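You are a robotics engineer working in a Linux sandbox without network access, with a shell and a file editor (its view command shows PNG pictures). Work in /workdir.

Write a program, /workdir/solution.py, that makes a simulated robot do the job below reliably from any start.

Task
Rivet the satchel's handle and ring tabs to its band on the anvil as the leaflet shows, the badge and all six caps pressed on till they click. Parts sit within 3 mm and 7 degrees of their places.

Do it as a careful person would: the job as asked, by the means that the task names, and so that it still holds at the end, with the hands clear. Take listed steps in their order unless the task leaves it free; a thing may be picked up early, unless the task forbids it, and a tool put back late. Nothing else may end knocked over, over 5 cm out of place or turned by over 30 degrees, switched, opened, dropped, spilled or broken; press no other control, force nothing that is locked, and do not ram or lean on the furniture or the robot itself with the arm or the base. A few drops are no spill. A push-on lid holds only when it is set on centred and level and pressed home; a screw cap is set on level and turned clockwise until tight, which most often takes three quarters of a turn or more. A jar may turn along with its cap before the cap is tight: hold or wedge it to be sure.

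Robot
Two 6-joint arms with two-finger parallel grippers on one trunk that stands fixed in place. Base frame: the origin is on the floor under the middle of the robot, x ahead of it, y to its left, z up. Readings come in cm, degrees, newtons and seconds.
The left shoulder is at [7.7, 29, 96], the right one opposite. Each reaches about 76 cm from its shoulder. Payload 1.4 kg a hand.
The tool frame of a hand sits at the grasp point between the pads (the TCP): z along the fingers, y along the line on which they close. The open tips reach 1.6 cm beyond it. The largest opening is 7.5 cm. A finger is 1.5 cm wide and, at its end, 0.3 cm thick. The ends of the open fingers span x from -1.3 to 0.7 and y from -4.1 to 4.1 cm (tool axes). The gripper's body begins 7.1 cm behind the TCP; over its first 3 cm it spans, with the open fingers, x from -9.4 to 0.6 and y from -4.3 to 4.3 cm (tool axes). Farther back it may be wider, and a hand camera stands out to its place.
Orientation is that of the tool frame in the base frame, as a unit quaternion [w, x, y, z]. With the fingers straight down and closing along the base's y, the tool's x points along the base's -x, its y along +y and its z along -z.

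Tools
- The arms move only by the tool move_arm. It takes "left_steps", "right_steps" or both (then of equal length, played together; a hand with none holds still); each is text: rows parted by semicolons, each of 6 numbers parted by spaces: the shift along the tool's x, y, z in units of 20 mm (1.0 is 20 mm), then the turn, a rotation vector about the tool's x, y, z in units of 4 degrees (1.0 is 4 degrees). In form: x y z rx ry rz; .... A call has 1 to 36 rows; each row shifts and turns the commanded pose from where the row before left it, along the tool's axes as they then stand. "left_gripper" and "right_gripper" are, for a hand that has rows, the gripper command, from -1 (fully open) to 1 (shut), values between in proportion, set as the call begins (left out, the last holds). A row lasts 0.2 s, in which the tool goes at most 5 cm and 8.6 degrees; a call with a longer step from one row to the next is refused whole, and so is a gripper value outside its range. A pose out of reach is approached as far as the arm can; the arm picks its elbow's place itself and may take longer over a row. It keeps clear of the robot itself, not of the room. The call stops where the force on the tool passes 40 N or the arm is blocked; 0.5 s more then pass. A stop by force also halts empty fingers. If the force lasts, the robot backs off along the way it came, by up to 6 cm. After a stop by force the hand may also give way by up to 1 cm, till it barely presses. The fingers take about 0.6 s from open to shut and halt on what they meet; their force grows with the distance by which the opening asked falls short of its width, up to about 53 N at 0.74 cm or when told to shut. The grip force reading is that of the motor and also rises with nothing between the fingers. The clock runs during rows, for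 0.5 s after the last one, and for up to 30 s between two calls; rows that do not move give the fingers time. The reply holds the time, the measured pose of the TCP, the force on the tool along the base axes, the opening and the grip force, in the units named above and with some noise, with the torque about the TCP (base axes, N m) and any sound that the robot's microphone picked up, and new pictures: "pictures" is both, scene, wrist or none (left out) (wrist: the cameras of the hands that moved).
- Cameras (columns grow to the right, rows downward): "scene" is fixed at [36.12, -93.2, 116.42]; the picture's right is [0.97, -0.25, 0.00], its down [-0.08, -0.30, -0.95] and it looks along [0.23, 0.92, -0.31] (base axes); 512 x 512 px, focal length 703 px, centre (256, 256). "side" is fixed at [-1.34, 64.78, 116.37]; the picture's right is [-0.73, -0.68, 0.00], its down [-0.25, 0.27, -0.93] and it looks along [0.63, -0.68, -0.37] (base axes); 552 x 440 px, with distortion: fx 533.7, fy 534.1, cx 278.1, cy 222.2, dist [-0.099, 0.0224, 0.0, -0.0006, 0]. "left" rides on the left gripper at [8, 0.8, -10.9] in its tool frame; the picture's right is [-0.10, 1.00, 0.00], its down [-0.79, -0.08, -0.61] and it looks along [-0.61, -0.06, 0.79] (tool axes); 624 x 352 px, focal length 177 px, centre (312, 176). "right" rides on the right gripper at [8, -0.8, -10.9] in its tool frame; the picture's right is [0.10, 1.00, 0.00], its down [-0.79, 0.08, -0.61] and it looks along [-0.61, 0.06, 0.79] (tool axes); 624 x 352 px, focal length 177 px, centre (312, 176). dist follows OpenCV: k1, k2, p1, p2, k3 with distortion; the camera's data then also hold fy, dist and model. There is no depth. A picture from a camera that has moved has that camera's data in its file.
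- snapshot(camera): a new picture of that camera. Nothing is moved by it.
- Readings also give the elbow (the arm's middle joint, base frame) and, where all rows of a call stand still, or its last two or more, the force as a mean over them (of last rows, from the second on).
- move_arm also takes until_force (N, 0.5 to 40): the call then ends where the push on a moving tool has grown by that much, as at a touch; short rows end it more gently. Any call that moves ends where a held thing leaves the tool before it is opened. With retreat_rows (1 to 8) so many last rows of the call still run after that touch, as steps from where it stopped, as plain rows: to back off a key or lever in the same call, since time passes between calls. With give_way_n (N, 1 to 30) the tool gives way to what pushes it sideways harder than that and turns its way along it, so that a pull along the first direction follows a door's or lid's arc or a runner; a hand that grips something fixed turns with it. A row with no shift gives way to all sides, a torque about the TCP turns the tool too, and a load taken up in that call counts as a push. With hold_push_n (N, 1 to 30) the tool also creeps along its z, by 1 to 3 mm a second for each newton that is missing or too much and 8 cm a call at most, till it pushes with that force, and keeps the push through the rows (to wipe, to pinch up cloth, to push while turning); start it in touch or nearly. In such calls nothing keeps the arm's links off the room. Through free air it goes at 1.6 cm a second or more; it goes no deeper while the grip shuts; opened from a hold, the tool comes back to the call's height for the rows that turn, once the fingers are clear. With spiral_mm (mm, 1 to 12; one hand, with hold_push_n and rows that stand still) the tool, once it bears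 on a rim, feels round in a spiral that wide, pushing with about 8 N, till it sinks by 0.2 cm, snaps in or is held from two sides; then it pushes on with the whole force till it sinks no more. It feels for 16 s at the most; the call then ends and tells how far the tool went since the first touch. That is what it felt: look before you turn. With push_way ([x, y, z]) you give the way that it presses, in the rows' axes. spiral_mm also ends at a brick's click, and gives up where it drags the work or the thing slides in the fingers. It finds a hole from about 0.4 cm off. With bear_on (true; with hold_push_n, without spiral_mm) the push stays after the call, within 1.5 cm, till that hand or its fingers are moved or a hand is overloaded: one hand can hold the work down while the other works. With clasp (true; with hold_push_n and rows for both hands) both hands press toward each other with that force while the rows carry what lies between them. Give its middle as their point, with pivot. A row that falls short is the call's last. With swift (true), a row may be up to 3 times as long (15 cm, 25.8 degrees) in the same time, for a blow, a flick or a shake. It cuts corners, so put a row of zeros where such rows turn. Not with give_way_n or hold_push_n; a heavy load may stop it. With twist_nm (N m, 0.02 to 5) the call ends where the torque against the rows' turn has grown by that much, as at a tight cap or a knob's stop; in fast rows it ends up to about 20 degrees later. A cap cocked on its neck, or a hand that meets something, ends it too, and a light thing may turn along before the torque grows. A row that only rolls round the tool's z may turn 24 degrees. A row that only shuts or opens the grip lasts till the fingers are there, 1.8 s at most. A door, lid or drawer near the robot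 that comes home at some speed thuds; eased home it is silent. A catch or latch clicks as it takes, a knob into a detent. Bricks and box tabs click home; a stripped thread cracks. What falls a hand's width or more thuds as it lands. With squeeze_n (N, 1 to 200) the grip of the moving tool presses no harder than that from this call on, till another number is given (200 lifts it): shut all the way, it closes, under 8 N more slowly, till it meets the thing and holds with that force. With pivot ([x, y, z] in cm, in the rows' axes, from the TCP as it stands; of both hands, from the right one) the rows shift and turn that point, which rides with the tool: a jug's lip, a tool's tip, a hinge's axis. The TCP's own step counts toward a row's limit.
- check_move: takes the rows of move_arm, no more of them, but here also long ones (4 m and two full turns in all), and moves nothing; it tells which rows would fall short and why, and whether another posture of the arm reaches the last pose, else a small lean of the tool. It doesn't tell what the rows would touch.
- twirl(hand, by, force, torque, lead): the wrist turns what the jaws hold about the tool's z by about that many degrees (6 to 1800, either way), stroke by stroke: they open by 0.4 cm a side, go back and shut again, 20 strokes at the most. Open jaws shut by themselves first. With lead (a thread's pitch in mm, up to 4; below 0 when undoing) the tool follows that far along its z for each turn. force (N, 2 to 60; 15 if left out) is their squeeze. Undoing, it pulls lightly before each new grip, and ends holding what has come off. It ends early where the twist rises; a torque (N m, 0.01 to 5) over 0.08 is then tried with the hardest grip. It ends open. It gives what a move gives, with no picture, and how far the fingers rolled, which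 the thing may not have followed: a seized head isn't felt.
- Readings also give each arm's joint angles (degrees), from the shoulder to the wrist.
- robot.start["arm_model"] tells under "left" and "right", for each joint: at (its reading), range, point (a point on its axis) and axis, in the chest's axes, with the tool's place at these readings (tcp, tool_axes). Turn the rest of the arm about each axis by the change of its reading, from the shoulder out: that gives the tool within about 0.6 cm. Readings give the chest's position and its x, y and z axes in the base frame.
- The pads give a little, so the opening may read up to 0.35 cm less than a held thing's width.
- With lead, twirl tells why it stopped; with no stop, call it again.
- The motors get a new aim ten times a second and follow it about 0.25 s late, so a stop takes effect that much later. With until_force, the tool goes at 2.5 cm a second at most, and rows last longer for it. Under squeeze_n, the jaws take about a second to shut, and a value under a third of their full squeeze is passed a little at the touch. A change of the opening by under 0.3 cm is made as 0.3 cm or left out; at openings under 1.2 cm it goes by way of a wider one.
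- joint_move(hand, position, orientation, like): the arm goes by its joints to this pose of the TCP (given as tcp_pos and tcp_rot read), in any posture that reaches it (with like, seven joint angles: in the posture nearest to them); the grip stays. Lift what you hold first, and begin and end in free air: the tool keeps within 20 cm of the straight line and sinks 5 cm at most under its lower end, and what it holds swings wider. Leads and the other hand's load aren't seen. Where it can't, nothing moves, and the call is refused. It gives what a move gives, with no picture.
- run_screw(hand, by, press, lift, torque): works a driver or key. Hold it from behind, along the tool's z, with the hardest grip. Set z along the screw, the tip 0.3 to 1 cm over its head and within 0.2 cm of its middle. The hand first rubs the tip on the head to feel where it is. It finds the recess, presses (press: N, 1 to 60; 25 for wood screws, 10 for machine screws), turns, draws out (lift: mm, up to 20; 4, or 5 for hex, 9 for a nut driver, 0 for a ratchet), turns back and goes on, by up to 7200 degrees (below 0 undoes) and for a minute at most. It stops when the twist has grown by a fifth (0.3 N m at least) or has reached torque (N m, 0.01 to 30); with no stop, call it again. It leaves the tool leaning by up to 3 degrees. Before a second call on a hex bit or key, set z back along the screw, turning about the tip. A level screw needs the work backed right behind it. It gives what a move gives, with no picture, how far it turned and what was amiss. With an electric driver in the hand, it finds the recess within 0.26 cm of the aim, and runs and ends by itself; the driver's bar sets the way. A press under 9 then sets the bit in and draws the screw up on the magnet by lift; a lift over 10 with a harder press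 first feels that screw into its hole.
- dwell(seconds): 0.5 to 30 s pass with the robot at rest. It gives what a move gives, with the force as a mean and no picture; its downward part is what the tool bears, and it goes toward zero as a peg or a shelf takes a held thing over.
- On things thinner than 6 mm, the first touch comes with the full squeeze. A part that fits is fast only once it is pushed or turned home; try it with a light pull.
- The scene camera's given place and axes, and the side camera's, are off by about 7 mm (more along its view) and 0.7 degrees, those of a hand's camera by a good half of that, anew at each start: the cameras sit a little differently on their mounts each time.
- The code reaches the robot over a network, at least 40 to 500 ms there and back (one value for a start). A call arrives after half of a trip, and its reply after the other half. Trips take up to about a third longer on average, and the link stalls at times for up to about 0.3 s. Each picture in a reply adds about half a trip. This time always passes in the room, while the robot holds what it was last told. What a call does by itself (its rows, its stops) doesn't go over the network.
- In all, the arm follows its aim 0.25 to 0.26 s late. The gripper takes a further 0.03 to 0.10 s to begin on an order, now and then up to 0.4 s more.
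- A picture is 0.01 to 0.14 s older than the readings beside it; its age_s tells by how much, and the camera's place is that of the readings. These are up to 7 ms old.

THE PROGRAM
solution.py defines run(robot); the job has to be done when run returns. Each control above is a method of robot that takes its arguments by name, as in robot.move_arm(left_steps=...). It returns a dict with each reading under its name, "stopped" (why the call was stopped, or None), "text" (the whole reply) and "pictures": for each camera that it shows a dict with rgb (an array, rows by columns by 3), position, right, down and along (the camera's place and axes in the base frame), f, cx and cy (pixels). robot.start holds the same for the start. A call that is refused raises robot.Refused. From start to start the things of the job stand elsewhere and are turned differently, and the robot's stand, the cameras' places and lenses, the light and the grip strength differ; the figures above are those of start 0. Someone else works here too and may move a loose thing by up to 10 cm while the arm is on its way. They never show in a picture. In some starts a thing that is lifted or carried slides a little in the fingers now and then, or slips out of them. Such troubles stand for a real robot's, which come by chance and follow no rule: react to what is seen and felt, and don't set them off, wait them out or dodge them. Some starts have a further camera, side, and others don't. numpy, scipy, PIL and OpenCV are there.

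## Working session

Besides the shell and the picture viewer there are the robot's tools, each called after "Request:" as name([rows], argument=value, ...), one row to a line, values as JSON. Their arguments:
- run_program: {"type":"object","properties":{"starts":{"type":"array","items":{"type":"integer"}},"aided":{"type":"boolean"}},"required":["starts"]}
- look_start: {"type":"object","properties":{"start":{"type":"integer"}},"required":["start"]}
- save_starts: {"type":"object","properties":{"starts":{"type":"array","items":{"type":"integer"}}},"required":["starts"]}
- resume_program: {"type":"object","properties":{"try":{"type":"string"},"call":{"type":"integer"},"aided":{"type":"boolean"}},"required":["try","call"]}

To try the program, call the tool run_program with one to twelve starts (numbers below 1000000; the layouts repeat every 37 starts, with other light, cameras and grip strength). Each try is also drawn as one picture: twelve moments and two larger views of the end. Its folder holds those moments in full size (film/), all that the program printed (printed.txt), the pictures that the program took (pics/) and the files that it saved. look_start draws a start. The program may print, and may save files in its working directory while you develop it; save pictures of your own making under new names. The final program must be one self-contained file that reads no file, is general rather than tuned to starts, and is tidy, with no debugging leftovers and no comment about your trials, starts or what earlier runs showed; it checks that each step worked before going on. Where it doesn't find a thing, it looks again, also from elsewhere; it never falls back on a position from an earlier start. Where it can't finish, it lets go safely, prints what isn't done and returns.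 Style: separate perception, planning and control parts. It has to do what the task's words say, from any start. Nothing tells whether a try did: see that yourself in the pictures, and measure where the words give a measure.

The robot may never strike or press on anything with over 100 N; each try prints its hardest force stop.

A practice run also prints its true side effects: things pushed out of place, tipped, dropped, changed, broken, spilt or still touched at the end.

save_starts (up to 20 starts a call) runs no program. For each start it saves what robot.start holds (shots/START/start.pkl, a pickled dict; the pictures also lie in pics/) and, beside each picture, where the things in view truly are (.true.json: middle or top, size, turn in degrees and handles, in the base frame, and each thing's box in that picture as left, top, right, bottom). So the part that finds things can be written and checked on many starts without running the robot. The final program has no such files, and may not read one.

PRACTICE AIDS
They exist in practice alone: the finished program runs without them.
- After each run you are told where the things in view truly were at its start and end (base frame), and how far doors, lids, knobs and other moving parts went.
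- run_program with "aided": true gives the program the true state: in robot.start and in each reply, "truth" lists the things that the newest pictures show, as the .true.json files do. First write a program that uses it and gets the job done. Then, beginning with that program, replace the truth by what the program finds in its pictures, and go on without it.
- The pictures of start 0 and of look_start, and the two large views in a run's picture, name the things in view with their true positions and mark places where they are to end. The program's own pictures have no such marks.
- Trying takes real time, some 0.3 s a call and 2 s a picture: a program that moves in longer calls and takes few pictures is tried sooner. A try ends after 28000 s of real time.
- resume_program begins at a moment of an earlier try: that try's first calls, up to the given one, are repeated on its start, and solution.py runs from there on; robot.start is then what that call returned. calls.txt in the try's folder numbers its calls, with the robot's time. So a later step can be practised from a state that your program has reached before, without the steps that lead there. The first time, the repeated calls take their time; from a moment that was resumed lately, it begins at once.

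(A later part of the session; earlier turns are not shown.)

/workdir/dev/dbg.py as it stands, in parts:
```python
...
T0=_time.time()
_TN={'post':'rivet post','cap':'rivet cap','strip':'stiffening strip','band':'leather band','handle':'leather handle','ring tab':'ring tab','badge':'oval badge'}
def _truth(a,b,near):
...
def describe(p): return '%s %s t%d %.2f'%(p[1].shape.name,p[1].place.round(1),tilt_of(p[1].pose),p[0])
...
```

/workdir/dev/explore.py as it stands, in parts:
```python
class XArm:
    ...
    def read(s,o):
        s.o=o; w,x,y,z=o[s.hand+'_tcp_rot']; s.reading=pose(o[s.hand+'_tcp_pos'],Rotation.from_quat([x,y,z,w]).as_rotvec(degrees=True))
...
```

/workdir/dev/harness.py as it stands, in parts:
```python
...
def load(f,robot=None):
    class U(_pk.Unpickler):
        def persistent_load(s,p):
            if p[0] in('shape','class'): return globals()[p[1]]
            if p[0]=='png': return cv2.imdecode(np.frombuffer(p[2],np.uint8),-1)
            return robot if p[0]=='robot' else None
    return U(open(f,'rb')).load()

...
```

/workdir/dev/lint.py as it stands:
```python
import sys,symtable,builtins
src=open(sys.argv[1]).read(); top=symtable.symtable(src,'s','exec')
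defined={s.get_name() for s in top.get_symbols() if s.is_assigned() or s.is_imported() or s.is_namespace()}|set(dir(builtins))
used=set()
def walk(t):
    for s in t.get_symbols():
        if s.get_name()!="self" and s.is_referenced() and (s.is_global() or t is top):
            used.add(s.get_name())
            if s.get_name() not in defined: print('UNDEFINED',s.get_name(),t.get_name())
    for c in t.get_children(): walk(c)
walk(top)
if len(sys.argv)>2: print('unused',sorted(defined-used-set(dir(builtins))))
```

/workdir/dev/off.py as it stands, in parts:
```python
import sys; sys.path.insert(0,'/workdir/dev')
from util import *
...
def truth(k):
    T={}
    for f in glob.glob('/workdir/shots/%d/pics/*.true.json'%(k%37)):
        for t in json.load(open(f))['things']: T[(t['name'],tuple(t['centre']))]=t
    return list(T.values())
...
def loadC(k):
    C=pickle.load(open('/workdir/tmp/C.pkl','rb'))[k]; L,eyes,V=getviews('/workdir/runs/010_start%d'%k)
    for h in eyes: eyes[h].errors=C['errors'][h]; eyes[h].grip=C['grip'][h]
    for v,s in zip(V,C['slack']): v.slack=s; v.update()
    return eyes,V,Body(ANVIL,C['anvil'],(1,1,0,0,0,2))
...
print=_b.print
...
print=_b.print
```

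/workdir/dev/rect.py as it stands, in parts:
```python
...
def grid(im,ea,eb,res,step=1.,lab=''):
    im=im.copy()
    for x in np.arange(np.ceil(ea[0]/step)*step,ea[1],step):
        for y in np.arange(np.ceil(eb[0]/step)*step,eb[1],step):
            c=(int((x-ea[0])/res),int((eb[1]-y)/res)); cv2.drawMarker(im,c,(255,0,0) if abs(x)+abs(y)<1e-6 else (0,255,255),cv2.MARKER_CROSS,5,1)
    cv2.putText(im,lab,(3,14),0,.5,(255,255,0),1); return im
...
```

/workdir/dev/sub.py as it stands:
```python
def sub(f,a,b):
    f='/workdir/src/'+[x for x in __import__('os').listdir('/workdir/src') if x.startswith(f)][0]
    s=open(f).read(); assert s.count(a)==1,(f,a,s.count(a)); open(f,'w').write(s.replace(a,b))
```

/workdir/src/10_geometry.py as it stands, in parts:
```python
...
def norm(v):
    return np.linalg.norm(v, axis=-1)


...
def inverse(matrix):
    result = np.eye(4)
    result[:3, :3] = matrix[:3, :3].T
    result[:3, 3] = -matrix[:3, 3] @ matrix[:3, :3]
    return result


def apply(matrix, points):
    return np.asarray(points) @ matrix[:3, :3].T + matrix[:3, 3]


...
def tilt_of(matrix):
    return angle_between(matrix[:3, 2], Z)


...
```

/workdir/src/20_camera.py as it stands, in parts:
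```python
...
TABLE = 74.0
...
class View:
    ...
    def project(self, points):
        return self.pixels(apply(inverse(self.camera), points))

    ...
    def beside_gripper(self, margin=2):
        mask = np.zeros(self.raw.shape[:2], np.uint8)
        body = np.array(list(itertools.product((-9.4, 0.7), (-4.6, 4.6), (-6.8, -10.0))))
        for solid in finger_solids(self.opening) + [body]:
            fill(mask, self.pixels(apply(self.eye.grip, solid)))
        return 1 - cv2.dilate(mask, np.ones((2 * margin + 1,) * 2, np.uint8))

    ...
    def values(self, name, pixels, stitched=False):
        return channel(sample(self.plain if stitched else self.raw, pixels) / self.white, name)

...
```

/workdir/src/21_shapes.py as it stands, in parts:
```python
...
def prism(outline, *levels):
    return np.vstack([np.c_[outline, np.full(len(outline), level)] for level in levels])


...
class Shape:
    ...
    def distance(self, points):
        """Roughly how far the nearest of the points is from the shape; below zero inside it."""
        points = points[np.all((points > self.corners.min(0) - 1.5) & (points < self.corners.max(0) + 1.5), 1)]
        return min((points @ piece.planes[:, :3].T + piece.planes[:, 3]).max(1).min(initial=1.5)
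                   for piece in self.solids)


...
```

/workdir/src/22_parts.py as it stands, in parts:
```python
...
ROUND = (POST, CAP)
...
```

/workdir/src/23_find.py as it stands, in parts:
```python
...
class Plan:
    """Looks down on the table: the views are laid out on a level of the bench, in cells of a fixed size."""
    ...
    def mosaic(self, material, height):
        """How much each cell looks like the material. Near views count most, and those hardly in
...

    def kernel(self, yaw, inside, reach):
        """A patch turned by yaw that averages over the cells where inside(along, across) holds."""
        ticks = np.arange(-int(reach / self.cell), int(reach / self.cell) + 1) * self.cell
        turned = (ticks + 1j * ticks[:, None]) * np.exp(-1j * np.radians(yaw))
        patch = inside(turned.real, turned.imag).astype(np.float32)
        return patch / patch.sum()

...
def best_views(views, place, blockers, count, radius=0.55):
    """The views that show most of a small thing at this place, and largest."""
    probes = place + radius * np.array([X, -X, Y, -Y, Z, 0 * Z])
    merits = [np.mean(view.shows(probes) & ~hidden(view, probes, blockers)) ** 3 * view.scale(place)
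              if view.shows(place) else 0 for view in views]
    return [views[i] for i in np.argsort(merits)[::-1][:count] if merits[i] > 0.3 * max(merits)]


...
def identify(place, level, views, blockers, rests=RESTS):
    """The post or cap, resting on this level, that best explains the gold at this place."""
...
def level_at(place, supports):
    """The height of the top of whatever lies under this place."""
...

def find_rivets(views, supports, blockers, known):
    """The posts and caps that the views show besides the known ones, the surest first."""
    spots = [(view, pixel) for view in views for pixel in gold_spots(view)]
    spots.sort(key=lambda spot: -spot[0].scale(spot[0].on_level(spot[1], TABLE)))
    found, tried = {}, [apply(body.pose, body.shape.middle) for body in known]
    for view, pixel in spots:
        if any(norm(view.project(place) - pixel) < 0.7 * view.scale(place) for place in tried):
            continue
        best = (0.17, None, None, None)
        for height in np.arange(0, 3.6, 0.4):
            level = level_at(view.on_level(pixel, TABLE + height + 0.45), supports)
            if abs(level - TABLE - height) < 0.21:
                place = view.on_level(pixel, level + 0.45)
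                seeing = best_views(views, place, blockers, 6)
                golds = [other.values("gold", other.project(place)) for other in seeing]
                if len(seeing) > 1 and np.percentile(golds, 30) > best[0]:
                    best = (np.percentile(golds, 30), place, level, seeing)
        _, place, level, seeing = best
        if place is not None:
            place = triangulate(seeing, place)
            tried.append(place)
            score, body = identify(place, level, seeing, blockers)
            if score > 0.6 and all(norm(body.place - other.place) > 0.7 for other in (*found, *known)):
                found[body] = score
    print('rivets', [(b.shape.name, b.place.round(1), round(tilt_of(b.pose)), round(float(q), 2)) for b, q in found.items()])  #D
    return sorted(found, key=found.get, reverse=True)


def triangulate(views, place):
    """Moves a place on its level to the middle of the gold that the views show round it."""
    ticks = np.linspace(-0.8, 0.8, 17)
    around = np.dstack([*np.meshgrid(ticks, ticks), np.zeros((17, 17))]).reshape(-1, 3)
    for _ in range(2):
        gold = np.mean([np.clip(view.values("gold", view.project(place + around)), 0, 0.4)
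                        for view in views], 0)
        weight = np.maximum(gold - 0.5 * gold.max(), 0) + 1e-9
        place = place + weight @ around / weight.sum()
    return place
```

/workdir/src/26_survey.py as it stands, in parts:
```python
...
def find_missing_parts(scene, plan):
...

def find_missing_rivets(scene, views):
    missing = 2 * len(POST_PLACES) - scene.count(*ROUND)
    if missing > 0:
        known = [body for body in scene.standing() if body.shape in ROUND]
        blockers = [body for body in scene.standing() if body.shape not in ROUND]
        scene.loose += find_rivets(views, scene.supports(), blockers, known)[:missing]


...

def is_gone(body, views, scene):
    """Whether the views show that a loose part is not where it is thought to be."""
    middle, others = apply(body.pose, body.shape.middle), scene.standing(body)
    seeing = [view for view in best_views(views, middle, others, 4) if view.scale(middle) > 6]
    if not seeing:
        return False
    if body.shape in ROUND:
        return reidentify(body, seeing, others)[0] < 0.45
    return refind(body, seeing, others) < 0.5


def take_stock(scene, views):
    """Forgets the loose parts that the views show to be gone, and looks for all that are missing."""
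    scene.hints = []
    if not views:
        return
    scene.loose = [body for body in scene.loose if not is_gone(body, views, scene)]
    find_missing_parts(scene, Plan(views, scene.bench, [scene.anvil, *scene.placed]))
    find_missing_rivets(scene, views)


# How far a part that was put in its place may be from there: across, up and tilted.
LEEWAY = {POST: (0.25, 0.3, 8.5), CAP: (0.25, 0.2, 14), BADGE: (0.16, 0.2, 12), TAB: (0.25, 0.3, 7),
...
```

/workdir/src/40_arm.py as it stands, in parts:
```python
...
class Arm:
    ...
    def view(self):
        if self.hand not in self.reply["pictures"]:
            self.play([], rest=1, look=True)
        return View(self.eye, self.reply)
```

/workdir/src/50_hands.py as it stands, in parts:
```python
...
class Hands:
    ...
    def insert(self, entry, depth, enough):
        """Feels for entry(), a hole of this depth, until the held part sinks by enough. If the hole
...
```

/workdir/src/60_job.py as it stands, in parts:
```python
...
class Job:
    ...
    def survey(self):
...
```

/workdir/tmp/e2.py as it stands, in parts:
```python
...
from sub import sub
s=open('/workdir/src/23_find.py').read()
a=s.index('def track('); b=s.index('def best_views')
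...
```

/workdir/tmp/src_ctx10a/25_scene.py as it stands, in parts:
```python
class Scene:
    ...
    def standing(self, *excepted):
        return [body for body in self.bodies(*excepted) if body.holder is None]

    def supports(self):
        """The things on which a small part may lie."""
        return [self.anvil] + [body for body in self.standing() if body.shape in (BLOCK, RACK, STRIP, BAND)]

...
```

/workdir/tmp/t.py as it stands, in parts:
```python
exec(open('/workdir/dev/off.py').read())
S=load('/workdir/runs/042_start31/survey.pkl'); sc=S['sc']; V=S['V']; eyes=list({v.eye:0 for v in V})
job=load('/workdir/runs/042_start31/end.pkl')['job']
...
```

```bash
cd /workdir && cat > tmp/e5.py <<'E'
import sys,re; sys.path.insert(0,'/workdir/dev')
from sub import sub
s=open('/workdir/src/23_find.py').read()
a=s.index('def find_rivets'); b=s.index('def triangulate')
s=s[:a]+'''def find_rivets(plan, supports, blockers, known):
    """The posts and caps that the plan shows besides the known ones, the surest first."""
    found = {}
    for height in (0, 1.0, 2.1, 2.85):
        for place in plan.peaks("gold", height + 0.45, 0.22):
            level = level_at(place, supports)
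            place[2] = level + 0.45
            if abs(level - TABLE - height) > 0.45 or any(
                    body.shape.distance(apply(inverse(body.pose), [place])) < 0.35 for body in (*found, *known, *blockers)):
                continue
            seeing = best_views(plan.views, place, blockers, 6)
            if len(seeing) > 1:
                place = triangulate(seeing, place)
                if np.percentile([view.values("gold", view.project(place)) for view in seeing], 30) > 0.14:
                    score, body = identify(place, level, seeing, blockers)
                    if score > 0.6 and all(norm(body.place - other.place) > 0.7 for other in (*found, *known)):
                        found[body] = score
                    else: print('  no rivet', place.round(1), round(float(score), 2))  #D
    print('rivets', [describe((q, b)) for b, q in found.items()])  #D
    return sorted(found, key=found.get, reverse=True)


'''+s[b:]
open('/workdir/src/23_find.py','w').write(s)
sub('23','''    def kernel(self''','''    def peaks(self, material, height, least):
        """The places at this height that look more like the material than those round them, the best first."""
        likeness = cv2.GaussianBlur(self.mosaic(material, height), (0, 0), 0.8)
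        tops = (likeness == cv2.dilate(likeness, np.ones((7, 7)))) & (likeness > least)
        cells = self.grid[tops][np.argsort(-likeness[tops])]
        return apply(self.bench, prism(cells, height))

    def kernel(self''')
sub('26','''def find_missing_rivets(scene, views):''','''def find_missing_rivets(scene, plan):''')
sub('26','find_rivets(views, scene.supports()','find_rivets(plan, scene.supports()')
s=open('/workdir/src/26_survey.py').read()
a=s.index('def is_gone'); b=s.index('# How far a part that was put')
s=s[:a]+'''def take_stock(scene, views):
    """Looks in the views for all the parts that are missing."""
    scene.hints = []
    if views:
        plan = Plan(views, scene.bench, [scene.anvil, *scene.placed])
        find_missing_parts(scene, plan)
        find_missing_rivets(scene, plan)


'''+s[b:]
open('/workdir/src/26_survey.py','w').write(s)
E
python3 tmp/e5.py; cat > tmp/r1.py <<'E'
exec(open('/workdir/dev/off.py').read())
import io,time
from multiprocessing import Pool
def one(f):
    global print
    lines=[]; print=lambda *a,**k: lines.append(a)
    k=int(f.split('start')[1].split('/')[0])
    try: S=load(f)
    except Exception as e: return f+' '+repr(e)
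    sc=S['sc']; T=truth(k); V=S['V']
    for v in V: v.clear=v.beside_gripper()
    old=[b for b in sc.loose if b.shape in ROUND]
    off=np.median([np.array(min([t for t in T if t['name']==_TN[b.shape.name]] or [dict(centre=[0,0,0])],key=lambda t:norm(np.array(t['centre'])-b.place))['centre'])-apply(b.pose,b.shape.middle) for b in sc.loose],0)
    sc.loose=[b for b in sc.loose if b.shape not in ROUND]; t0=time.process_time()
    new=find_rivets(Plan(V,sc.bench,[sc.anvil]),sc.supports(),sc.standing(),[]); dt=time.process_time()-t0
    L=[t for t in T if t['name'] in('rivet post','rivet cap')]; o=[]; sco=dict(zip([x.split(' t')[0] for x in lines[-1][1]],lines[-1][1]))
    for i,b in enumerate(new):
        c=apply(b.pose,b.shape.middle)+off; t=min(L,key=lambda t:norm(np.array(t['centre'])-c)); e=np.array(t['centre'])-c
        d=sco['%s %s'%(b.shape.name,b.place.round(1))]
        if norm(e)>1.5:
            if not any(norm(b.place-x.place)<1 for x in old) or len(L)==12: o.append('#%d EXTRA %s'%(i,d))
        elif norm(e[:2])>.45 or t['name']!=_TN[b.shape.name] or abs(t['tilt']-tilt_of(b.pose))>30: o.append('#%d %s = %s t%d %s'%(i,d,t['name'][6:],t['tilt'],e.round(1)))
    miss=['%s%s'%(t['name'][6:],(np.array(t['centre'])-off).round(1)) for t in L if min(norm(apply(b.pose,b.shape.middle)+off-t['centre']) for b in new)>1.5]
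    return '%s old %d new %d %.0fs rej %s | %s | MISS %s'%(f.split('/')[3],len(old),len(new),dt,[(l[1][:2].round().astype(int).tolist(),l[2]) for l in lines[:-1] if l[2]>.4],'; '.join(o),miss)
with Pool(2) as p:
    for l in p.imap(one,[f for a in sys.argv[1:] for f in sorted(glob.glob('/workdir/runs/'+a+'/survey.pkl'))]): _b.print(l)
E
time python3 tmp/r1.py '04[02]_start*'
```

```text
040_start0 old 12 new 12 6s rej [] |  | MISS []
040_start1 old 12 new 12 6s rej [] |  | MISS []
040_start13 old 12 new 12 7s rej [([41, -26], 0.59)] |  | MISS []
040_start16 old 12 new 12 7s rej [] |  | MISS []
040_start2 old 12 new 12 7s rej [] |  | MISS []
040_start25 old 11 new 11 6s rej [([71, -10], 0.48)] |  | MISS ['post[71.1 -9.9 74.8]']
040_start3 old 12 new 12 6s rej [([51, 56], 0.44), ([44, -2], 0.95)] |  | MISS []
040_start31 old 11 new 11 6s rej [([68, -4], 0.54)] |  | MISS ['post[67.9 -3.6 74.8]']
040_start4 old 12 new 12 7s rej [] |  | MISS []
040_start5 old 12 new 12 6s rej [([56, -29], 0.91)] |  | MISS []
040_start8 old 12 new 12 6s rej [([40, -1], 0.41)] |  | MISS []
040_start9 old 12 new 12 7s rej [([45, -5], 0.75)] |  | MISS []
042_start0 old 12 new 12 6s rej [([55, -25], 0.83)] |  | MISS []
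042_start1 old 10 new 10 6s rej [([24, -19], 0.96)] | #7 cap [24.8  1.3 74.6] t90 0.74 = cap t0 [ 0.1  0.1 -0.1] | MISS ['post[27.8 -3.9 74.8]', 'post[39.9 -0.3 75.6]']
042_start16 old 11 new 11 6s rej [([42, -18], 0.61)] |  | MISS ['cap[ 49.1 -23.1  74.5]']
042_start2 old 12 new 11 7s rej [([38, -4], 0.81), ([35, -8], 0.57)] | #6 post [ 26.6 -23.7  74.1] t0 0.86 = post t0 [ 0.5  0.3 -0.1] | MISS ['post[35.2 -7.3 74.4]']
042_start21 old 11 new 11 7s rej [([28, -12], 0.57), ([29, -28], 0.75), ([36, -21], 0.77), ([52, 40], 0.44), ([64, -21], 0.87)] |  | MISS ['post[ 27.6 -12.4  74.8]']
042_start25 old 10 new 11 6s rej [([71, -10], 0.54), ([50, -33], 0.94), ([65, -1], 0.86), ([48, -23], 0.81)] | #9 post [64.4 -3.1 74. ] t0 0.75 = post t0 [ 0.1  0.5 -0. ]; #10 EXTRA post [51.2  1.9 74. ] t0 0.67 | MISS ['post[ 71.  -10.1  74.8]']
042_start3 old 12 new 12 5s rej [([45, -14], 0.88), ([45, -14], 0.85)] |  | MISS []
042_start31 old 11 new 12 6s rej [([46, 14], 0.89), ([52, 17], 0.85), ([52, 17], 0.83), ([68, -4], 0.53)] | #4 post [ 37.7 -19.9  74. ] t0 0.95 = post t0 [ 0.2  0.4 -0. ] | MISS []
042_start4 old 9 new 11 7s rej [([58, -29], 0.49), ([53, -30], 0.42), ([53, -29], 0.54)] |  | MISS ['post[ 53.5 -29.3  74.8]']
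042_start5 old 12 new 12 6s rej [([47, -10], 0.8)] | #0 cap [40.  -9.6 74.5] t90 0.97 = cap t0 [-0.  0.  0.] | MISS []
042_start8 old 11 new 12 5s rej [([25, 23], 0.87), ([24, 18], 0.79)] | #4 cap [24.8  9.2 74.5] t90 0.92 = cap t0 [0. 0. 0.] | MISS []
042_start9 old 11 new 11 6s rej [([54, -13], 0.61), ([42, 2], 0.8)] |  | MISS ['cap[51.3 16.7 74.5]']
real	1m19.379s
user	2m32.362s
sys	0m3.674s
```

```bash
cd /workdir && ls && wc -l src/*.py && cat mk.sh && ls runs | tail -20
```

```text
__pycache__
dev
mk.sh
pics
runs
shots
solution.py
src
start0
tmp
   177 src/10_geometry.py
   340 src/20_camera.py
   195 src/21_shapes.py
    74 src/22_parts.py
   330 src/23_find.py
    18 src/24_scene.py
    66 src/25_scene.py
   133 src/26_survey.py
   330 src/30_plan.py
   185 src/40_arm.py
   326 src/50_hands.py
   296 src/60_job.py
  2470 total
#!/bin/sh
cd /workdir; cat src/*.py dev/harness.py dev/dbg.py "$@" > solution.py; python3 -m py_compile solution.py
python3 dev/lint.py solution.py
040_start8
040_start9
041_start0
041_start1
042_start0
042_start1
042_start16
042_start2
042_start21
042_start25
042_start3
042_start31
042_start4
042_start5
042_start8
042_start9
043_start0
043_start21
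043_start8
044_start31
```

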